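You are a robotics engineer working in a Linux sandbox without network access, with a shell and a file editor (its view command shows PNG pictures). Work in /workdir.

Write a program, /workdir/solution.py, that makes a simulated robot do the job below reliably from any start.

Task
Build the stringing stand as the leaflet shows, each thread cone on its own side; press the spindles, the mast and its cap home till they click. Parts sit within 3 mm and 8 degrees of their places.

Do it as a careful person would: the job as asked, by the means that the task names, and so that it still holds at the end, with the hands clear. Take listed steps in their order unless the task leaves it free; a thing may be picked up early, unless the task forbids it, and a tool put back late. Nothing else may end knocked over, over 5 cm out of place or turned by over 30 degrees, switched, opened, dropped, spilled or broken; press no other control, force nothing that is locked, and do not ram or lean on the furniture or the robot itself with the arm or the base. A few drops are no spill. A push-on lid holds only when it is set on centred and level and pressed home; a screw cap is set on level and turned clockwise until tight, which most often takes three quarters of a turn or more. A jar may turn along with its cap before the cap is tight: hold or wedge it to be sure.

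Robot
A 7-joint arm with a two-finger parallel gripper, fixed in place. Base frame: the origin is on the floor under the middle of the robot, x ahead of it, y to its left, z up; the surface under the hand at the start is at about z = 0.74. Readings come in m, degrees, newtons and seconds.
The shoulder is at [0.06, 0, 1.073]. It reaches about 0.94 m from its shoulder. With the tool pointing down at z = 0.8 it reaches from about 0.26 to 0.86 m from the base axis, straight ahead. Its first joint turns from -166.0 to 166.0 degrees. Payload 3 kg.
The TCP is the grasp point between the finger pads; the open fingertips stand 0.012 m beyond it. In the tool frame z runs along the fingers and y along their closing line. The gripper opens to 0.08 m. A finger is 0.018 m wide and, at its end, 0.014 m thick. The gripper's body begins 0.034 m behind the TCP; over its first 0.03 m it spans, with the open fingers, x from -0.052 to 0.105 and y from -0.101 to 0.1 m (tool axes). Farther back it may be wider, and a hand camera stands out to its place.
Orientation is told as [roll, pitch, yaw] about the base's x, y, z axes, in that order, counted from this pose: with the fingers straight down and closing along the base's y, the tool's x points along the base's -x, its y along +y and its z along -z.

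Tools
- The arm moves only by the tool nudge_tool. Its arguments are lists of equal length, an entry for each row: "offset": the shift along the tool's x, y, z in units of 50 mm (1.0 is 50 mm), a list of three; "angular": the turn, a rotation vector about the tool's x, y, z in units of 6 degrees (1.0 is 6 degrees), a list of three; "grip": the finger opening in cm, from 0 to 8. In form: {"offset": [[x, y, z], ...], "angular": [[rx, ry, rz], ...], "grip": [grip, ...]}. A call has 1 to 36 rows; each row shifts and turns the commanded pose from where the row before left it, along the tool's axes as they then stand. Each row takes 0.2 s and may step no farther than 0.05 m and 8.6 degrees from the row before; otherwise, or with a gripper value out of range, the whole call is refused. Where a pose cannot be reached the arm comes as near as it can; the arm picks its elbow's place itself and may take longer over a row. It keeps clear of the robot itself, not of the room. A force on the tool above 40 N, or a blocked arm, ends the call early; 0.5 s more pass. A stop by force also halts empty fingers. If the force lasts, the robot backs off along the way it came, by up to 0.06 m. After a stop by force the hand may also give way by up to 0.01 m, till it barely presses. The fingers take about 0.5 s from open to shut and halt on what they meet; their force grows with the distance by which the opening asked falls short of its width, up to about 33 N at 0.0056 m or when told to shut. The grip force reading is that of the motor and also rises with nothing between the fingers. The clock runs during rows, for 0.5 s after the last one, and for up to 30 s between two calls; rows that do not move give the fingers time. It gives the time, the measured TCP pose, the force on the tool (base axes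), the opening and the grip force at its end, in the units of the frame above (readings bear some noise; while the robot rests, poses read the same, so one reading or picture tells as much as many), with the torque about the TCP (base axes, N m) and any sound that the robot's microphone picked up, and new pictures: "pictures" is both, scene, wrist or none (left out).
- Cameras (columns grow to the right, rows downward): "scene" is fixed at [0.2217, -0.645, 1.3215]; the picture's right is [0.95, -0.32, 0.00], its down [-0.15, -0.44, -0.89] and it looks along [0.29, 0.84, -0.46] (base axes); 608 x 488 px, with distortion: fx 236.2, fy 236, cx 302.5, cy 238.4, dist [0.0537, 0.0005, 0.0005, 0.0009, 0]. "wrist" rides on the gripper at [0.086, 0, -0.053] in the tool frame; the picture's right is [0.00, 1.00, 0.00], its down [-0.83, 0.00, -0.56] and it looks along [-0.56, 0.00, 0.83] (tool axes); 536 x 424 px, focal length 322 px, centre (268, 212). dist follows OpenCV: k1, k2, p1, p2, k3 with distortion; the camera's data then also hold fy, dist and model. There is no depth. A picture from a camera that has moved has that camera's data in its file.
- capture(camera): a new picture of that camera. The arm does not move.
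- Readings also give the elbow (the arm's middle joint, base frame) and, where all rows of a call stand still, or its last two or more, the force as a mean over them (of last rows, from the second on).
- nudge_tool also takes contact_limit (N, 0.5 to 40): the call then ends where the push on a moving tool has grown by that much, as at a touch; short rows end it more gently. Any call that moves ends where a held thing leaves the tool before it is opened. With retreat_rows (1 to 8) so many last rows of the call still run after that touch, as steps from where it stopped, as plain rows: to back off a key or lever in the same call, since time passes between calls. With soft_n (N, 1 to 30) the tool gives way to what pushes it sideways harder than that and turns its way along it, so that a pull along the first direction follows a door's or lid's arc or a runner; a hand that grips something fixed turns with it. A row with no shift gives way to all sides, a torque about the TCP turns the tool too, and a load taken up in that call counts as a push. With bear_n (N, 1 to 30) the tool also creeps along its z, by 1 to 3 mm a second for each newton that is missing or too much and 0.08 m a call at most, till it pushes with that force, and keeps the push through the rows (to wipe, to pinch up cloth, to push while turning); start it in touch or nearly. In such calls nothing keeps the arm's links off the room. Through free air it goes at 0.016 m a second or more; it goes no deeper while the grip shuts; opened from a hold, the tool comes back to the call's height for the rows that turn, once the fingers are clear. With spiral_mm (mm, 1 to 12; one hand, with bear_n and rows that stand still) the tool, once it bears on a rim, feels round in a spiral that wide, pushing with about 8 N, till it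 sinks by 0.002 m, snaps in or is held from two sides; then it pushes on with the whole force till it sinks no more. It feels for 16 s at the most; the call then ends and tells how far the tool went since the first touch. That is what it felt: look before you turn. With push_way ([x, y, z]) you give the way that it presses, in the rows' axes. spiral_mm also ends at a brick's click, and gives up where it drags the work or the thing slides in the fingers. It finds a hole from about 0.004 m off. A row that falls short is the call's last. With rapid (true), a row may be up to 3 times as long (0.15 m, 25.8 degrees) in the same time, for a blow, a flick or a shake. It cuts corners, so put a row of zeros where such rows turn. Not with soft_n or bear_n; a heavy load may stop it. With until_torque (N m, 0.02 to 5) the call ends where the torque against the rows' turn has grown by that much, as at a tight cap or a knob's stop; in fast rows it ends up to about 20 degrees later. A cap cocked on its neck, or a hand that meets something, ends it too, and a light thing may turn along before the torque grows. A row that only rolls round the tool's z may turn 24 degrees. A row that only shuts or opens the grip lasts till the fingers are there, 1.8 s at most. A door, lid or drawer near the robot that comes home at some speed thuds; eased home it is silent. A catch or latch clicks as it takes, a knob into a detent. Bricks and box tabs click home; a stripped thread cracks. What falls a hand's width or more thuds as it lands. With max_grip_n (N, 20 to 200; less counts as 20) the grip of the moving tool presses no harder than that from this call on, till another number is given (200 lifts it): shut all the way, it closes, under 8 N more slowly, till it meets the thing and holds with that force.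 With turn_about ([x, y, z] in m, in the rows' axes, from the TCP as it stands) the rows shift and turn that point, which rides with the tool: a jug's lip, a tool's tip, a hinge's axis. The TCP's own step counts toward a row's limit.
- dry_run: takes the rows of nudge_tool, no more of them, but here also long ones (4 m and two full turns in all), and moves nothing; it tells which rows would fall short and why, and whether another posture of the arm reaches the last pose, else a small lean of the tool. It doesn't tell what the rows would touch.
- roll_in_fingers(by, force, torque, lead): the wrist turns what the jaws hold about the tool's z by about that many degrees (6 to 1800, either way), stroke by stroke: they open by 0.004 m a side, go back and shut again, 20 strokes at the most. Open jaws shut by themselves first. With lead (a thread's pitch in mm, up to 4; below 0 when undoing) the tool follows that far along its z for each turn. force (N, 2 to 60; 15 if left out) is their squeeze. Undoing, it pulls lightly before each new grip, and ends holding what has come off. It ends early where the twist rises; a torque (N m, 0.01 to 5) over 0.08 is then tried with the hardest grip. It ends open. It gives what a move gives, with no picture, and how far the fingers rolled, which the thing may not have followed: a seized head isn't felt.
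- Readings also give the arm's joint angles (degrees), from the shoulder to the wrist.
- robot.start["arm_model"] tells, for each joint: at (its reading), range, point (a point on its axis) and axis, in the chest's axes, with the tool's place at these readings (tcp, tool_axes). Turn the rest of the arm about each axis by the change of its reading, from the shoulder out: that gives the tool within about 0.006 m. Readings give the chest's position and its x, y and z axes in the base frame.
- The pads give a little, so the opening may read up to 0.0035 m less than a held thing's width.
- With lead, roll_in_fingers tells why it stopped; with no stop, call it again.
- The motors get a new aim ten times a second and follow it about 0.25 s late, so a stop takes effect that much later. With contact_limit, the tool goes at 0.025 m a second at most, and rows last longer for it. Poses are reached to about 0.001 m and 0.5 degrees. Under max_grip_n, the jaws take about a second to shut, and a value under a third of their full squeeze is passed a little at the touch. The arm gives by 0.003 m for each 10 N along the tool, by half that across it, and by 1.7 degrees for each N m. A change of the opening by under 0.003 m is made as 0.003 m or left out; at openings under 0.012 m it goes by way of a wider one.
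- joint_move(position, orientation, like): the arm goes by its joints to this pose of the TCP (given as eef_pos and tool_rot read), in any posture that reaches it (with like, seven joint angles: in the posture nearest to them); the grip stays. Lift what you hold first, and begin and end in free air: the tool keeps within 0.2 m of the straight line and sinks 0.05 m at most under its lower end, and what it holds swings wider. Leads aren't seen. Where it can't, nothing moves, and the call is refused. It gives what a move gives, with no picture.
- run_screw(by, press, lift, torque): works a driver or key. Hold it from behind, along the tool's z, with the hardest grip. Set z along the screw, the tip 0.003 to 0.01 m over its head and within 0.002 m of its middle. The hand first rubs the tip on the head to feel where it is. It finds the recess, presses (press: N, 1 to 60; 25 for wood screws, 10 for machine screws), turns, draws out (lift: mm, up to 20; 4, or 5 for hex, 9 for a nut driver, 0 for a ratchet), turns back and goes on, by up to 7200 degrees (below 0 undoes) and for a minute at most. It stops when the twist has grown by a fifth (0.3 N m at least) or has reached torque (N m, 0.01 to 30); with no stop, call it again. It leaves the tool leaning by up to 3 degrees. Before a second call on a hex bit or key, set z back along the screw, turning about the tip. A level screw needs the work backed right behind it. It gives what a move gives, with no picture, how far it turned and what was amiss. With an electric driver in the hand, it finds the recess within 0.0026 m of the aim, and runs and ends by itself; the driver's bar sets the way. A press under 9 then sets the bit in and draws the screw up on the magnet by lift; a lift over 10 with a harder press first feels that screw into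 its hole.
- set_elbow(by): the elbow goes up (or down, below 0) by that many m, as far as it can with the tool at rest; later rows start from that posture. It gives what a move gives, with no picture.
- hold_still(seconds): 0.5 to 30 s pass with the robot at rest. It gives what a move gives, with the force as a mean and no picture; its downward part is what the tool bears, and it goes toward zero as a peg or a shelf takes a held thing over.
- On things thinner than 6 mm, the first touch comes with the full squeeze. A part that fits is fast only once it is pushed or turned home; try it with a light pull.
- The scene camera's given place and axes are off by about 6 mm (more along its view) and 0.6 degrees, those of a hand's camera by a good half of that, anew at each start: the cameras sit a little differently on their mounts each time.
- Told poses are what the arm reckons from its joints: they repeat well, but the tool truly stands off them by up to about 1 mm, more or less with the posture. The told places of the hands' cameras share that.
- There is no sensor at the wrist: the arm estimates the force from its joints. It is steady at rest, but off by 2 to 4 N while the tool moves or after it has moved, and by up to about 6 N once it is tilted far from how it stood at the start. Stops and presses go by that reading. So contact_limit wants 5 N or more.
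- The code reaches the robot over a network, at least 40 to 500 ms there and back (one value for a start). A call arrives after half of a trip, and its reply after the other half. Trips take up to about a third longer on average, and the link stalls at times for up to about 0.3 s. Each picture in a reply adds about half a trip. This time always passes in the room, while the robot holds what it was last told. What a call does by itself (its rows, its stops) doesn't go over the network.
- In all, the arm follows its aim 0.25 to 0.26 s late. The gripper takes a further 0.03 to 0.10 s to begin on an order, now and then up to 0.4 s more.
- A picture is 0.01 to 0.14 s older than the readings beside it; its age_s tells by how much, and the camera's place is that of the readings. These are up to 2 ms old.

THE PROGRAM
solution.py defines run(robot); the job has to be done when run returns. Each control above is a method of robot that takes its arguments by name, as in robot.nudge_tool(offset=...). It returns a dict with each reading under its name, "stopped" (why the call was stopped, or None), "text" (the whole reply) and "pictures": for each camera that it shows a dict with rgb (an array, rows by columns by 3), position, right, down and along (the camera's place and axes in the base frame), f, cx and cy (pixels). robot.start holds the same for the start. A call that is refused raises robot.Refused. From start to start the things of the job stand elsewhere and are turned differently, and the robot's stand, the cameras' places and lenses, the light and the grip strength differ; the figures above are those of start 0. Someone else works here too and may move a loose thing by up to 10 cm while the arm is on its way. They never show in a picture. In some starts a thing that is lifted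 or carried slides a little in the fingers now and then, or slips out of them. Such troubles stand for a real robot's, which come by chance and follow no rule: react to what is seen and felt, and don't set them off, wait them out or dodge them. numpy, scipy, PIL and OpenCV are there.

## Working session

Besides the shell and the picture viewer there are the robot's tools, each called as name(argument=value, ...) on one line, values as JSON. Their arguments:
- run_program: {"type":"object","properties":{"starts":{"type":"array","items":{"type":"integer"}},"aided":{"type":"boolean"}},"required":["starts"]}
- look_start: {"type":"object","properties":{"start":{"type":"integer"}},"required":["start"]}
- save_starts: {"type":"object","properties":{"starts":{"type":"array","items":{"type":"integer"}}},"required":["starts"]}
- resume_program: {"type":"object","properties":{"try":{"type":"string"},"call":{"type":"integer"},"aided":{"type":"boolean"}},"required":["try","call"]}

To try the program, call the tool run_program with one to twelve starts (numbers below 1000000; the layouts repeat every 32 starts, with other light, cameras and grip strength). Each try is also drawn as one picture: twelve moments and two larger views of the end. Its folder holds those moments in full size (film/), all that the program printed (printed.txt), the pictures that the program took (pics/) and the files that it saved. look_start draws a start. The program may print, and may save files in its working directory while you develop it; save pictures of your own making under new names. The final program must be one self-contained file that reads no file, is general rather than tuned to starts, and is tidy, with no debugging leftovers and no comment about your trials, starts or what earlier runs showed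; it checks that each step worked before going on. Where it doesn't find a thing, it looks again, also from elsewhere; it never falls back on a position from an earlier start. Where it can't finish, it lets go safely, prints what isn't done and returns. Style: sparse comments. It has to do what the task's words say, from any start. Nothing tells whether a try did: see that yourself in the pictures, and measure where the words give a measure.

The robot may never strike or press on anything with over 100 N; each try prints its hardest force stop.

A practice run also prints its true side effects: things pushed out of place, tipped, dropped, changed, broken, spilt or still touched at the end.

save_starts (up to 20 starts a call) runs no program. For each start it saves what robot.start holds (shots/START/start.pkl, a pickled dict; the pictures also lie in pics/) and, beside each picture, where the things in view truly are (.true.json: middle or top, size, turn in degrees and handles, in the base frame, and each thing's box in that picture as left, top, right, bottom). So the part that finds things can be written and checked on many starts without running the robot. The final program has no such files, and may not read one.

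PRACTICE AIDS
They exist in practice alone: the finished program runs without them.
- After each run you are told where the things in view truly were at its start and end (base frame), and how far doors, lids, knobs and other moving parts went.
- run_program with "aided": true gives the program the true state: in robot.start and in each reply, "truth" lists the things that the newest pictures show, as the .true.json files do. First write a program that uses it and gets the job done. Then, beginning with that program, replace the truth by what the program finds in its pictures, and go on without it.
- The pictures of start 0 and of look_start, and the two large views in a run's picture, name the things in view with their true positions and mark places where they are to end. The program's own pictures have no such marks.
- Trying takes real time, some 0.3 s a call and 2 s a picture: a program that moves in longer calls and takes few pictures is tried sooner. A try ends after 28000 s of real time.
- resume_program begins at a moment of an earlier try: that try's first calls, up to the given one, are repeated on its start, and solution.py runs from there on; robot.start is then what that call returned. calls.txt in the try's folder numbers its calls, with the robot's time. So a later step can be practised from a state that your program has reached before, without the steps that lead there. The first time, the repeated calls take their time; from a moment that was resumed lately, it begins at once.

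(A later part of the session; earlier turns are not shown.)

```bash
cd /workdir && cat src/30_find.py src/40_arm.py
```

```text
# ---------------------------------------------------------------- finding things

def table_colour(views):
    pixels = lattice(np.arange(10, 530, 8), np.arange(10, 310, 8), 0)[:, :2]
    levels = [sample(view.level, pixels)[np.abs(radius(view.on_plane(pixels, TABLE)) - 0.55) < 0.2] for view in views]
    return np.median(np.vstack(levels), 0)


def likeness(level, kind):
    """How well log colours, told against the table's, match this kind of thing, from 0 to 1."""
    mean, width = np.array(PAINT[kind], np.float32)
    colour = np.stack([level[..., 0] - level[..., 1], level[..., 2] - level[..., 1], level.mean(-1)], -1)
    return np.exp(-0.5 * (((colour - mean) / width) ** 2).sum(-1)).astype(np.float32)


def surround(view, shape, T):
    """Points on the table that show just outside a thing's silhouette."""
    pixels = np.clip(view.project(apply(T, shape.points)), -600, 1100)
    grown = (pixels[:, None] + circle(7, 0, n=8)[:, :2]).reshape(-1, 2)
    hull = cv2.convexHull(grown.astype(np.float32))[:, 0]
    return view.on_plane(spaced(hull, hull, 10)[0], TABLE)


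def look_up(view, images, points, shifts, layer=0):
    """The images' mean over the points that are in sight, for each shift of them, and their share."""
    pixels = view.project(points + shifts[:, None]).round().astype(int)
    columns, rows = np.clip(pixels[..., 0], 0, view.width - 1), np.clip(pixels[..., 1], 0, view.height - 1)
    seen = view.free[rows, columns]
    return (images[layer, rows, columns] * seen).sum(1) / np.maximum(seen.sum(1), 1), seen.mean(1)


def edge_match(view, shape, T, shifts, step):
    """How well a thing's outline meets the edges in the picture, for each shift, and the share in sight."""
    points, normals = outline(view, shape, T, step=step)
    if len(points) < 10:
        return np.zeros(len(shifts)), 0
    layers = np.round(np.arctan2(normals[:, 1], normals[:, 0]) * 8 / np.pi).astype(int) % 8
    return look_up(view, view.edges, apply(T, points), shifts, layers)


def colour_match(view, paint, shape, T, shifts):
    inner, share = look_up(view, paint[None], apply(T, shape.core), shifts)
    match = inner * (share > 0.45)
    likely = match > 0.35
    if likely.any():
        match[likely] -= 0.7 * look_up(view, paint[None], surround(view, shape, T), shifts[likely])[0]
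    return match * likely


def refine(view, kind, T, blockers, riders=(), slack=0.004):
    """Shifts and turns a thing on the table till it meets the edges. Gives the support and the pose."""
    shape = SHAPES[kind]
    middle = apply(T, shape.middle)
    members = [(shape, T), *riders]

    def change(v):
        return frame(middle) @ standing(*v, 0) @ frame(-middle)

    def scene(v):
        moved = [(s, change(v) @ U) for s, U in members]
        return [(view, s, U, [*blockers, *moved]) for s, U in moved]

    width = np.clip(slack * view.f / np.linalg.norm(middle - view.eye), 3, 10)
    turning = 4 if kind in PERIOD or abs(T[2, 2]) < 0.95 else 0.01
    v, support = fit_edges(scene, [1.5 * slack, 1.5 * slack, turning], np.geomspace(width, 1.5, 4))
    return support, change(v) @ T


def search(view, kind, table, blockers, rest, centre=None, keep=4):
    """Where the picture shows this kind of thing resting on the table: (merit, pose), the best first."""
    shape, paint = SHAPES[kind], likeness(view.level - table, kind)
    pixel = (view.eye[2] - TABLE) / view.f
    step = (5 if shape.size > 0.1 else 3.5) * pixel
    centre, reach = (view.on_plane(view.centre, TABLE), 0.5) if centre is None else (centre, 0.15)
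    ticks = np.arange(-reach, reach, step)
    spots = lattice(centre[0] + ticks, centre[1] + ticks, 0)
    core = apply(rest, shape.core)
    height = TABLE + core[:, 2].mean()
    blur = max(np.ptp(core[:, :2], axis=0).min() / 2, 0.004) / pixel
    near = cv2.GaussianBlur(cv2.dilate(paint, np.ones((5, 5), np.uint8)), (0, 0), 0.7 * blur)
    spots = spots[(np.abs(radius(spots) - 0.6) < 0.38) & (look_up(view, near[None], UP[None] * height, spots)[0] > 0.3)]
    spots = spots[view.sees(spots + UP * height, blockers)]
    period = 360 if abs(rest[2, 2]) < 0.95 else PERIOD.get(kind, 1)
    yaws = np.arange(0, period, min(np.degrees(1.3 * step / shape.size), 20))
    cells = np.floor(spots[:, :2] / (0.2 if shape.size > 0.08 else 0.1)) @ [1, 100]
    found = []
    for cell in np.unique(cells):
        here = spots[cells == cell]
        middle = here.mean(0)
        for yaw in yaws:
            if kind == "leaflet" and abs(wrap(yaw + 90 - bearing(middle))) > 45:
                continue
            T = standing(*middle[:2], yaw) @ rest
            colour = colour_match(view, paint, shape, T, here - middle)
            shifts, colour = (here - middle)[colour > 0.25], colour[colour > 0.25]
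            if len(shifts) == 0:
                continue
            edges, share = edge_match(view, shape, T, shifts, max(3, 0.15 * shape.size / step))
            merit = edges ** 2 * colour * share
            found += [(merit[i], frame(shifts[i]) @ T) for i in np.argsort(-merit)[:6]]
    found.sort(key=lambda f: -f[0])
    tried, results = [], []
    for _, T in found:
        if len(tried) == keep:
            break
        if all(apart(T[:3, 3], U[:3, 3]) > 3 * step or np.abs(T[:3, :3] - U[:3, :3]).max() > 0.3 for U in tried):
            tried.append(T)
            support, T = refine(view, kind, T, blockers, slack=step)
            results.append((support * colour_match(view, paint, shape, T, np.zeros((1, 3)))[0], T))
    return sorted(results, key=lambda f: -f[0])


def fit_in_hand(view, shape, place, slack):
    """Fits a part between the pads, starting from this place in the tool's frame."""
    def changed(v):
        return frame(v[:3], Rotation.from_rotvec(v[3:], degrees=True).as_matrix()) @ place

    v, support = fit_edges(lambda v: [(view, shape, view.tool @ changed(v), [])],
                           [0.0008 * slack, 0.0004, 0.0005 * slack, 0.8, 1.5 * slack, 0.8], (5, 3, 2, 1.5, 1.5))
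    return support, changed(v)


def slid_places(view, shape, place, keep=4):
    """Places to which a part may have slid or swung between the pads, the likeliest first."""
    offsets = lattice(np.arange(-0.012, 0.0121, 0.0012), 0, np.arange(-0.004, 0.0041, 0.001))
    found = []
    for swing in np.arange(-24, 25, 3):
        for slide in (0, 0.009, 0.018, 0.027):
            moved = frame((0, 0, slide)) @ frame(R=turn("y", swing)) @ place
            match = edge_match(view, shape, view.tool @ moved, offsets @ view.tool[:3, :3].T, 4)[0]
            found.append((match.max(), frame(offsets[match.argmax()]) @ moved))
    return [moved for _, moved in sorted(found, key=lambda f: -f[0])[:keep]]


# ---------------------------------------------------------------- reach and clearance

HAND_DOWN = np.diag([-1.0, 1.0, -1.0])
CAMERA = np.array([0.086, 0.0, -0.053])
CAMERA_ALONG = np.array([-0.562, 0.0, 0.827])


def orientation(yaw, pitch, roll=0.0):
    """The tool's axes. With pitch above zero the hand leans away from its camera."""
    angles = np.stack(np.broadcast_arrays(roll, pitch, yaw), -1)
    matrices = Rotation.from_euler("xyz", angles.reshape(-1, 3), degrees=True).as_matrix()
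    return matrices.reshape(angles.shape[:-1] + (3, 3)) @ HAND_DOWN


def unit(v):
    return v / (np.linalg.norm(v, axis=-1, keepdims=True) + 1e-12)


def posture(poses):
    """For poses (x, y, z, yaw, pitch): how easily the arm reaches them (out of reach below 0, at ease
    from 1), and balls (x, y, z, radius) that cover its wrist and forearm."""
    def heading(degrees, slope):
        return polar(np.cos(slope), degrees, np.sin(slope)) - SHOULDER * [1, 1, 0]

    upper, fore = 0.3266, 0.3928
    p, R = poses[:, :3], orientation(poses[:, 3], poses[:, 4])
    z = R[:, :, 2]
    corner = p - 0.207 * z
    left = heading(bearing(p) + 90, 0.0)
    ahead = np.cross(z, left)
    in_plane = np.abs((z * left).sum(1)) < 0.02
    out = unit(ahead)
    for _ in range(8):
        wrist = corner - 0.088 * out
        span = np.linalg.norm(wrist - SHOULDER, axis=1)
        bend = np.arccos(np.clip((span ** 2 + fore ** 2 - upper ** 2) / (2 * span * fore), -1, 1))
        slope = np.arctan2(wrist[:, 2] - SHOULDER[2], radius(wrist)) - bend - np.radians(12.1)
        # The elbow yields a little, so the wrist swings as if the forearm were flatter.
        flatter = heading(bearing(wrist), slope + np.radians(8))
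        out = unit(np.where(in_plane[:, None], ahead, flatter - (flatter * z).sum(1, keepdims=True) * z))
    forearm, side = heading(bearing(wrist), slope), np.cross(out, z)
    flex = np.degrees(np.arctan2((flatter * out).sum(1), (flatter * z).sum(1)))
    swing = np.degrees(np.arccos(np.clip((out * unit(ahead)).sum(1), -1, 1)))
    nominal = poses[:, 3] - bearing(p)
    twist = nominal + wrap(np.degrees(np.arctan2(-(R[:, :, 0] * side).sum(1), -(R[:, :, 0] * out).sum(1))) - nominal)
    ease = np.min([(0.7165 - span) / 0.03, (span - 0.21) / 0.07, (flex + 16) / 50, (90 - swing) / 40,
                   (twist + 110) / 25, (202 - twist) / 20], 0)
    centres = np.stack([corner, wrist, wrist + 0.06 * side, wrist - 0.06 * side, wrist - 0.1 * forearm, wrist - 0.2 * forearm], 1)
    radii = np.broadcast_to([0.052, 0.055, 0.055, 0.055, 0.06, 0.06], centres.shape[:2])
    return ease, np.concatenate([centres, radii[..., None]], 2)


def hand_balls(opening):
    balls = [(x, y, -0.044, 0.010) for x in (-0.011, 0.011) for y in np.linspace(-0.093, 0.093, 15)]
    balls += [(0, y, -0.066, 0.027) for y in np.linspace(-0.077, 0.077, 9)]
    balls += [(0, y, -0.096, 0.032) for y in np.linspace(-0.072, 0.072, 7)]
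    balls += [(0, 0, z, 0.046) for z in (-0.115, -0.14, -0.17)] + [(0, -0.06, -0.13, 0.032)]
    balls += [(-0.042, y, z, 0.012) for y in (-0.014, 0, 0.014) for z in (-0.052, -0.068, -0.084)]
    balls += [(0.089, y, -0.06, 0.02) for y in (-0.008, 0.008)] + [(0.04, 0, -0.09, 0.013), (0.06, 0, -0.078, 0.013)]
    for side in (-1, 1):
        y = opening / 2
        balls += [(x, side * (y + 0.0075), z, 0.0065) for x in (-0.003, 0.003) for z in (0.0055, -0.004)]
        balls += [(0, side * (y + 0.014), z, 0.012) for z in (-0.015, -0.028)]
    return np.array(balls, float)


def thing_balls(shape, T):
    """Balls that cover a thing at pose T."""
    balls = []
    for solid in shape.solids:
        size = max(solid.half.min(), min(np.median(solid.half), 0.012))
        spans = np.maximum(solid.half - size, 0)
        centres = solid.middle + lattice(*[np.linspace(-span, span, int(np.ceil(1.5 * span / size - 0.2)) + 1) for span in spans])
        balls += [[*centre, 1.15 * size] for centre in apply(T, centres)]
    return np.array(balls)


def room_around(shape, T, obstacles):
    """The least distance from a thing at pose T to the obstacles."""
    def one_way(a, A, b, B):
        points = apply(inverse(B) @ A, np.vstack([a.points, a.core]))
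        return min(solid.distance(points).min() for solid in b.solids)

    return min(min(one_way(shape, T, *other), one_way(*other, shape, T)) for other in obstacles)


def clearance(poses, balls, obstacles, links=None):
    """For each pose, the gap from the balls (tool frame) to each obstacle, and each ball's height."""
    centres = np.einsum("nij,bj->nbi", orientation(poses[:, 3], poses[:, 4]), balls[:, :3]) + poses[:, None, :3]
    radii = np.broadcast_to(balls[:, 3], centres.shape[:2])
    heights = centres[..., 2] - radii - TABLE
    if links is not None:
        centres, radii = np.concatenate([centres, links[..., :3]], 1), np.concatenate([radii, links[..., 3]], 1)
    gaps = np.full((len(poses), len(obstacles) + 1), 0.06)
    for i, (shape, T) in enumerate(obstacles):
        near = ((centres - apply(T, shape.middle)) ** 2).sum(-1) < (radii + shape.size + 0.06) ** 2
        if near.any():
            local = apply(inverse(T), centres[near])
            gap = np.full(radii.shape, 0.06)
            gap[near] = np.min([s.distance(local) for s in shape.solids], 0) - radii[near]
            gaps[:, i] = gap.min(1)
    return gaps, heights


def between(a, b, step):
    """Poses from a (left out) to b, on an arc round the robot."""
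    turn_step = min(350 * step, 7)
    count = int(np.ceil(max(np.linalg.norm(b[:3] - a[:3]) / step * 1.1, np.abs(b[3:] - a[3:]).sum() / turn_step, 1)))
    s = np.arange(1, count + 1)[:, None] / count
    poses = a + s * (b - a)
    s = s[:, 0]
    poses[:, :3] = polar(radius(a) + s * (radius(b) - radius(a)), bearing(a) + s * (bearing(b) - bearing(a)), poses[:, 2])
    return poses


def raised(pose, by):
    return pose + np.array([0, 0, by, 0, 0])


def carried(pose, change):
    """A pose after a shift and a turn about the vertical."""
    return np.array([*apply(change, pose[:3]), pose[3] + yaw_of(change), pose[4]])


def strain(poses, rise, opening, obstacles):
    """What it costs to come straight down to each pose from that far above it; inf where it can't be done."""
    balls = hand_balls(opening)
    levels = np.linspace(0, rise, int(rise / 0.02) + 2)
    stack = np.vstack([raised(poses, level) for level in levels])
    ease, links = posture(stack)
    gaps, heights = clearance(stack, balls, obstacles, links)
    gaps[:, -1] = heights[:, balls[:, 2] < -0.03].min(1)
    ease, gaps = ease.reshape(len(levels), -1).min(0), gaps.reshape(len(levels), len(poses), -1).min(0)
    cost = 6 * np.exp(-ease.clip(0) / 0.3) + 12 * np.exp(-gaps.clip(0) / 0.006).sum(1)
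    return np.where((ease > 0) & (gaps.min(1) > 0.0015), cost, np.inf)


def margins(points, balls, obstacles):
    """The least ease and the least gap on the way through these poses."""
    poses = np.vstack([between(a, b, 0.015) for a, b in zip(points, points[1:])])
    ease, links = posture(poses)
    return ease.min(), clearance(poses, balls, obstacles, links)[0].min()


def plan_route(start, goal, balls, obstacles, least_height):
    """Waypoints up, across and down; the way across is drawn in or out where the reach asks for it."""
    def at(pose, r, z):
        return np.array([*polar(r, bearing(pose), z), *pose[3:]])

    def wanted(*poses):
        ease, gap = np.min([margins([pose, pose], balls, obstacles) for pose in poses], 0)
        return min(ease - 0.05, 0.5), min(gap - 0.001, 0.025)

    def fault(points, ease_wanted, gap_wanted):
        ease, gap = margins(points, balls, obstacles)
        return 2 * max(ease_wanted - ease, 0) + max(gap_wanted - gap, 0) / max(gap_wanted, 0.003)

    def exits(pose, z):
        """Ways from a pose to that height, with their faults: straight up, aslant, or first the way the hand leans."""
        own, z, aims = radius(pose), max(z, pose[2]), wanted(pose)
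        aside = pose + np.array([*unit(-orientation(*pose[3:])[:2, 2]) * 0.03, 0.02, 0, 0])
        ways = []
        for r in [own] + [r for r in (0.8, 0.72, 0.64, 0.56, 0.48) if abs(r - own) > 0.03]:
            tries = [[at(pose, own, level), at(pose, r, z)] for level in (z, (z + pose[2]) / 2, pose[2])]
            tries.append([aside, at(aside, r + radius(aside) - own, z)])
            ways.append(min(((fault([pose, *way], *aims) + 0.015 * i, abs(r - own), way) for i, way in enumerate(tries)),
                            key=lambda way: way[0]))
        return ways

    ends = np.array([start, goal])
    lowest = max(ends[:, 2].min(), (ends[:, 2] + least_height - clearance(ends, balls, [])[1].min(1)).max())
    ease, gap = wanted(start, goal)
    best = (0.8, None)
    for z in lowest + np.arange(0, 0.3, 0.04):
        downs = exits(goal, z)
        pairs = [(up[0] + down[0], up[1] + down[1], up[2], down[2]) for up in exits(start, z) for down in downs]
        for wrong, _, up, down in sorted(pairs, key=lambda pair: 2.5 * pair[0] + pair[1]):
            if wrong < best[0]:
                wrong += fault([up[1], down[1]], ease, min(gap + 0.01, 0.025))
            if wrong < best[0]:
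                best = (wrong, [*up, *down[::-1], goal])
            if wrong < 0.1:
                return best[1]
    if best[1] is None:
        raise Trouble("no clear way for the arm")
    return best[1]


# ---------------------------------------------------------------- the arm

class Arm:
    def __init__(self, robot):
        self.robot = robot
        self.state = robot.start
        self.grip = 0.08
        self.least_opening = 0.0
        self.sounds = ""

    @property
    def position(self):
        return np.array(self.state["eef_pos"], float)

    @property
    def tool(self):
        roll, pitch, yaw = self.state["tool_rot"]
        return frame(self.position, orientation(yaw, pitch, roll))

    frame = tool

    @property
    def pose(self):
        _, pitch, yaw = self.state["tool_rot"]
        joints = self.state["joint angles"]
        rough = bearing(self.position) - joints[6] - joints[4] * np.cos(np.radians(joints[5]))
        return np.array([*self.position, rough + wrap(yaw - rough), pitch])

    @property
    def opening(self):
        return self.state["gripper_width"]

    @property
    def force(self):
        return np.array(self.state["ft_force"], float)

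    def take(self, reply):
        self.state = reply
        self.sounds += " ".join(line for line in reply["text"].splitlines() if line.startswith("heard"))
        if self.opening < self.least_opening:
            self.least_opening = 0.0
            raise Slipped("it slipped in the fingers")
        return reply["stopped"] is None and "out of reach" not in reply["text"]

    def follow(self, poses, **options):
        """Runs through the poses, from where the tool is measured to be. False if it stopped early."""
        for first in range(0, len(poses), 36):
            chunk = poses[first:first + 36]
            places = np.vstack([self.position, chunk[:, :3]])
            axes = np.concatenate([self.tool[None, :3, :3], orientation(chunk[:, 3], chunk[:, 4])])
            shifts = np.einsum("nji,nj->ni", axes[:-1], np.diff(places, axis=0))
            turns = Rotation.from_matrix(axes[:-1].transpose(0, 2, 1) @ axes[1:]).as_rotvec(degrees=True)
            shifts *= np.minimum(1, 0.0495 / (np.linalg.norm(shifts, axis=1, keepdims=True) + 1e-12))
            turns *= np.minimum(1, 8.5 / (np.linalg.norm(turns, axis=1, keepdims=True) + 1e-12))
            if not self.take(self.robot.nudge_tool(offset=(shifts / 0.05).tolist(), angular=(turns / 6).tolist(),
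                                                   grip=[self.grip * 100] * len(chunk), **options)):
                return False
        return True

    def move(self, *waypoints, step=0.04, **options):
        points = [self.pose, *waypoints]
        legs = [between(a, b, step) for a, b in zip(points, points[1:]) if np.abs(a - b).max() > 1e-6]
        return self.follow(np.vstack(legs), **options) if legs else True

    def shift(self, by, rows=1, **options):
        """Shifts the commanded pose, whatever load the tool is under."""
        rows = max(rows, int(np.linalg.norm(by) / 0.04) + 1)
        row = (self.tool[:3, :3].T @ by / rows / 0.05).tolist()
        return self.take(self.robot.nudge_tool(offset=[row] * rows, angular=[[0.0] * 3] * rows,
                                               grip=[self.grip * 100] * rows, **options))

        self.grip = float(np.clip(opening, 0, 0.08))
        self.shift(np.zeros(3), rows=2)
```

```bash
cd /workdir && cat src/50_bench.py src/60_plan.py
```

```text
# ---------------------------------------------------------------- what stands where

WANTED = {"leaflet": 1, "base": 1, "lime": 1, "violet": 1, "arm": 1, "seat": 2, "block": 1, "cap": 1, "cup": 1}
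LEAST_MERIT = 0.15
IN_BLOCK = [("spindle", frame((-0.055, 0, 0.013))), ("spindle", frame((0, 0, 0.013))), ("mast", frame((0.055, 0, 0.011)))]


class Thing:
    """Its place is told in its carrier's frame, or in the robot's if it lies loose."""

    def __init__(self, kind, place, carrier=None):
        self.kind, self.shape, self.place, self.carrier = kind, SHAPES[kind], place, carrier
        self.gripped = None
        self.fell = False

    @property
    def pose(self):
        return self.place if self.carrier is None else self.carrier.frame @ self.place

    frame = pose

    @property
    def middle(self):
        return apply(self.pose, self.shape.middle)


def models(things):
    return [(thing.shape, thing.pose) for thing in things]


class Bench:
    def __init__(self, arm):
        self.arm = arm
        self.things = []
        self.mount = np.zeros(6)
        self.table = None

    def of(self, kind):
        return [thing for thing in self.things if thing.kind == kind]

    def on(self, carrier):
        return [thing for thing in self.things if thing.carrier is carrier]

    def others(self, *but):
        return models(thing for thing in self.things if thing not in but)

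    def missing(self):
        return [kind for kind, count in WANTED.items() if len(self.of(kind)) < count]

    def look(self):
        picture = self.arm.robot.capture(camera="wrist")["pictures"]["wrist"]
        return View(picture, self.arm.tool, self.arm.opening, self.mount)

    def judge(self, view, kind, T, blockers, riders=()):
        """The share of a thing that this picture should show, its merit there, and its pose."""
        shape = SHAPES[kind]
        seen = view.sees(apply(T, shape.core), [*blockers, *riders])
        if seen.mean() < 0.3:
            return 0.0, 0.0, T
        support, T = refine(view, kind, T, blockers, riders)
        inner = sample(view.level, view.project(apply(T, shape.core[seen])))
        around = np.median(sample(view.level, view.project(surround(view, shape, T))), 0)
        return seen.mean(), support * max(likeness(inner - table, kind).mean() for table in (self.table, around)), T

    def locate(self, views, kind, blockers, rests=(np.eye(4),), centre=None, riders=()):
        """The pose that these pictures agree on best, or None. Riders are told in the thing's frame."""
        found = [f for view in views for rest in rests for f in search(view, kind, self.table, blockers, rest, centre)]
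        found = [(merit, T) for merit, T in sorted(found, key=lambda f: -f[0]) if merit > 0.08 and not any(
            min(s.distance(apply(inverse(U) @ T, SHAPES[kind].core)).min() for s in shape.solids) < 0.003
            for shape, U in blockers)]
        best = (LEAST_MERIT, None)
        for merit, T in found[:6]:
            for T in [T, T @ frame(R=turn("z", 180))] if riders else [T]:
                carried = [(shape, T @ place) for shape, place in riders]
                shares, merits, poses = zip(*[self.judge(view, kind, T, blockers, carried) for view in views])
                weights = np.square(shares)
                agreed = np.sqrt(merit * np.dot(weights, merits) / (weights.sum() + 0.2))
                if agreed > best[0]:
                    best = (agreed, poses[np.argmax(weights * merits)])
        return best[1]

    def take_stock(self, views):
        for kind in self.missing():
            riders = [(SHAPES[rider], place) for rider, place in IN_BLOCK] if kind == "block" else ()
            while kind in self.missing() and (T := self.locate(views, kind, self.others(), riders=riders)) is not None:
                thing = Thing(kind, T)
                self.things += [thing] + [Thing(rider, place, thing) for rider, place in IN_BLOCK if riders]

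    def check(self, view, thing):
        """Brings a loose thing's place up to date. False if it isn't there, None if this picture can't tell."""
        riders = self.on(thing)
        share, merit, T = self.judge(view, thing.kind, thing.pose, self.others(thing, *riders), models(riders))
        if share < 0.5:
            return None
        if merit > LEAST_MERIT:
            thing.place = T
        return bool(merit > LEAST_MERIT)

    def find_again(self, view, thing, nearby):
        riders = self.on(thing)
        rests = [np.eye(4)] * (thing.kind in WANTED) + FALLEN.get(thing.kind, []) * thing.fell
        T = self.locate([view], thing.kind, self.others(thing, *riders), rests, thing.middle if nearby else None,
                        [(rider.shape, rider.place) for rider in riders])
        if T is not None:
            thing.place = T
        return T is not None

    def calibrate(self, views, base):
        """Finds how the camera truly sits on the hand, from the base seen from several sides and then the fingers too."""
        def scene(v, with_pads=False):
            for view in views:
                view.remount(v[3:])
            pads = [pad for view in views for pad in view.pads()] if with_pads else []
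            return [(view, SHAPES["base"], base @ standing(*v[:3], 0), []) for view in views] + pads

        spread = [0.01, 0.01, 2] + [0.004] * 6
        v = fit_edges(scene, spread, (12, 9, 6, 4, 2.5, 1.5))[0]
        v, support = fit_edges(lambda v: scene(v, True), spread, (7, 5, 3, 2, 1.5, 1.5), start=v)
        if support > 0.45:
            self.mount = v[3:]
        return support > 0.45

    def fit_base(self, view):
        """The base's pose in a near picture, with its height left a little free, or None if it isn't there."""
        base = self.of("base")[0]
        riders = self.on(base)
        rest = self.others(base, *riders)

        def scene(v):
            T = base.place @ standing(*v)
            members = [(base.shape, T)] + [(rider.shape, T @ rider.place) for rider in riders]
            return [(view, shape, U, members + rest) for shape, U in members]

        v, support = fit_edges(scene, [0.003, 0.003, 1, 0.001], (8, 5, 3, 2, 1.5))
        return base.place @ standing(*v) if support > 0.33 else None

    def fit_near(self, view, thing):
        """Where a near picture shows a thing, within some millimetres of its known place."""
        ticks = np.linspace(-0.008, 0.008, 17)
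        shifts = lattice(ticks, ticks, 0)
        best = shifts[edge_match(view, thing.shape, thing.pose, shifts, 4)[0].argmax()]
        fits = [refine(view, thing.kind, frame(shift) @ thing.pose, self.others(thing), slack=0.002) for shift in (0 * UP, best)]
        return max(fits, key=lambda fit: fit[0])

    def fit_held(self, view, part):
        """Brings the place of a part in the fingers up to date; it may have slid or swung."""
        support, part.place = fit_in_hand(view, part.shape, part.gripped, 1)
        better, place = max((fit_in_hand(view, part.shape, start, 3) for start in slid_places(view, part.shape, part.place)),
                            key=lambda fit: fit[0])
        if better > support + 0.07:
            support, part.place, part.gripped = better, place, place
        return support


# ---------------------------------------------------------------- choosing grips

# The width between the pads, the height of the grip, and how far the fingertips keep above the foot.
Grip = namedtuple("Grip", "width height toe")
GRIPS = {"spindle": Grip(0.013, 0.079, 0), "mast": Grip(0.0148, 0.17, 0), "seat": Grip(0.056, 0.005, 0.002),
         "lime": Grip(0.046, 0.091, 0), "violet": Grip(0.046, 0.091, 0), "arm": Grip(0.022, 0.006, 0.002),
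         "cap": Grip(0.024, 0.009, 0.004), "cup": Grip(0.051, 0.02, 0.0115), "base": Grip(0.065, 0.02, 0.017)}
PITCHES = np.arange(-35, 56, 5.0)
HOVER = 0.03

# A part's place on the base, how far above it the part enters, where it is let go, and whether it clicks.
Step = namedtuple("Step", "name kind place entry drop clicks")


def on_deck(side, z):
    return frame((side * SOCKET_X, SOCKET_Y, z))


# The leaflet's steps. Seen from the cup's side, the lime cone stands on the left.
SIDES = (("lime", -1), ("violet", 1))
STEPS = ([Step(f"spindle for the {cone} cone", "spindle", on_deck(side, 0.011), 0.015, 0, True) for cone, side in SIDES]
         + [Step(f"seat for the {cone} cone", "seat", on_deck(side, DECK), 0.086, 0.043, False) for cone, side in SIDES]
         + [Step(f"{cone} cone", cone, on_deck(side, 0.037), 0.075, 0, False) for cone, side in SIDES]
         + [Step("mast", "mast", on_deck(0, 0.009), 0.017, 0, True),
            Step("guide arm", "arm", on_deck(0, 0.187), 0.021, 0, False),
            Step("mast cap", "cap", on_deck(0, 0.199), 0.009, 0, True),
            Step("bead cup", "cup", frame((0, RING_Y, 0.006)), 0.0093, 0, False)])


def stand_at(T, steps):
    return [(SHAPES["base"], T)] + [(SHAPES[step.kind], T @ step.place) for step in steps]


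def tool_at(pose):
    return frame(pose[:3], orientation(pose[3], pose[4]))


def yaws_near(point, yaw, period):
    """The yaws within the wrist's range that suit a thing of this period, or any round thing."""
    if period is None:
        yaw, period = bearing(point), 6
    yaws = yaw + period * np.arange(-720 // period, 720 // period)
    return yaws[np.abs(yaws - bearing(point) - 45) < 175]


def rise_over(thing):
    """How far the hand rises from its grip till the fingertips are well over the thing."""
    return apply(thing.pose, thing.shape.points)[:, 2].max() - grip_point(thing.kind, thing.pose)[2] + 0.03


def grip_point(kind, T, along=0.0):
    return apply(T, (along, 0.0325 * (kind == "base"), GRIPS[kind].height))


def held_by(tool, kind, T):
    """A thing's place in the tool's frame once the pads have centred it, and the opening that passes it."""
    place = inverse(tool) @ T
    aside = grip_point(kind, place)[1]
    return frame((0, -aside, 0)) @ place, min(GRIPS[kind].width + 0.022 + 2 * abs(aside), 0.08)


def grasps(thing, pitch, along=0.0, aside=0.0):
    """The poses with this pitch in which the hand can close on a thing."""
    T, angle = thing.pose, np.radians(pitch)
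    point = grip_point(thing.kind, T, along) + aside * T[:3, 1]
    if upright(T):
        floor, yaw, period = T[2, 3] + GRIPS[thing.kind].toe, yaw_of(T), PERIOD.get(thing.kind)
    else:
        floor, yaw, period = TABLE + 0.001, np.degrees(np.arctan2(T[1, 2], T[0, 2])), 180
    point[2] = max(point[2], floor + 0.012 * np.cos(angle) + 0.0095 * abs(np.sin(angle)))
    return np.array([[*point, yaw, pitch] for yaw in yaws_near(point, yaw, period and min(period, 180))])


def placing(held, target, yaw):
    """The pose with this yaw that brings a part, held thus in the tool's frame, upright to the target."""
    pitch = np.degrees(np.arctan2(held[0, 2], -held[2, 2]))
    return np.array([*(target[:3, 3] - orientation(yaw, pitch) @ held[:3, 3]), yaw, pitch])


def aligned_yaw(held, target):
    return yaw_of(target) - yaw_of(tool_at(placing(held, target, 0)) @ held)


def awkwardness(poses):
    return ((poses[:, 3] - bearing(poses) - 20) / 150) ** 2 + ((poses[:, 4] - 15) / 25) ** 2


def best_placing(kind, held, target, rise, obstacles):
    """The cost and the pose in which a held part is best brought to the target."""
    yaws = yaws_near(target[:3, 3], aligned_yaw(held, target), PERIOD.get(kind))
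    poses = np.array([placing(held, target, yaw) for yaw in yaws])
    if len(poses) == 0 or not -50 < poses[0, 4] < 62:
        return np.inf, None
    costs = strain(poses, rise, min(GRIPS[kind].width + 0.012, 0.08), obstacles) + awkwardness(poses)
    return costs.min(), poses[costs.argmin()]


def grasp_options(thing, obstacles, anywhere=False):
    """Yields the cost and the pose of the best grasps for each pitch."""
    body = hand_balls(0.08)
    body = body[body[:, 2] < -0.03]
    spots = [(0, 0)]
    if thing.kind == "arm":
        # Next to an obstacle the hand stands aside, and one finger draws the bar in.
        spots = [(along, aside) for along in ((0, -0.06, 0.06) if anywhere else (0,)) for aside in (0, -0.024, 0.024)]
    for pitch in sorted(PITCHES, key=lambda pitch: abs(pitch - 15)):
        for along, aside in spots:
            poses = grasps(thing, pitch, along, aside)
            opening = held_by(tool_at(poses[0]), thing.kind, thing.pose)[1]
            costs = strain(poses, rise_over(thing), opening, obstacles) + awkwardness(poses) + 200 * (abs(along) + abs(aside))
            costs[clearance(poses, body, models([thing]))[0].min(1) < 0.001] = np.inf
            groups = [np.arange(len(poses))] if upright(thing.pose) else np.arange(len(poses))[:, None]
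            for best in (group[costs[group].argmin()] for group in groups):
                if costs[best] < np.inf:
                    yield costs[best], poses[best]


def best_transfer(thing, options, target, rise, obstacles):
    """Of these grasps the one from which a thing is best brought to the target, after its cost."""
    best = (np.inf, None)
    for cost, grasp in sorted(options, key=lambda option: option[0]):
        if cost < best[0]:
            cost += best_placing(thing.kind, held_by(tool_at(grasp), thing.kind, thing.pose)[0], target, rise, obstacles)[0]
            if cost < best[0]:
                best = (cost, grasp)
    return best


def cup_reaches(base, obstacles):
    """Whether the hand gets at the cup's ring once the stand is built at this pose."""
    cup, step = Thing("cup", standing(0.5, 0)), STEPS[-1]
    obstacles = obstacles + stand_at(base, STEPS[:-1])
    holds = (held_by(tool_at(grasps(cup, pitch)[0]), "cup", cup.pose)[0] for pitch in (-20, 55, -25, -15, -30, 50))
    return any(best_placing("cup", held, base @ step.place, step.entry + HOVER, obstacles)[0] < 21 for held in holds)


def base_slide(base, others, lasting):
    """The grasp and the end pose of the shortest slide that brings the cup's ring within reach, or None."""
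    options = sorted(grasp_options(base, others), key=lambda option: option[0])[:4]
    ticks = np.arange(-0.18, 0.181, 0.02)
    for x, y, yaw in sorted(lattice(ticks, ticks, (0, -10, 10, -20, 20, -35, 35)), key=lambda v: np.linalg.norm(v * [1, 1, 0.002])):
        T = standing(base.pose[0, 3] + x, base.pose[1, 3] + y, yaw_of(base.pose) + yaw)
        # The grip holds against the twist only while the base also slides along.
        if abs(yaw) > 300 * np.hypot(x, y) or not 0.4 < radius(T[:3, 3]) < 0.7:
            continue
        if not (room_around(base.shape, T, others) > 0.015 and cup_reaches(T, lasting)):
            continue
        for _, grasp in options:
            way = between(grasp, carried(grasp, T @ inverse(base.pose)), 0.01)
            held = inverse(tool_at(grasp)) @ base.pose
            if strain(way, 0.04, 0.08, others).max() < np.inf and all(
                    room_around(base.shape, tool_at(pose) @ held, others) > 0.008 for pose in way):
                return grasp, way[-1]
    return None


def free_spots(part, others, base):
    """Poses at which a part would stand clear and within easy reach, the nearest first."""
    others = others + stand_at(base.pose, STEPS)
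    spots = lattice(np.arange(0.4, 0.67, 0.04), bearing(base.middle) + np.arange(-28, 29, 4), 0)
    spots = [standing(*polar(*spot)[:2], spot[1]) for spot in spots]
    spots = [(room_around(part.shape, T, others), T) for T in spots]
    spots.sort(key=lambda spot: apart(spot[1][:3, 3], part.middle) - 10 * min(spot[0], 0.11))
    return [T for room, T in spots if room > 0.02]
```

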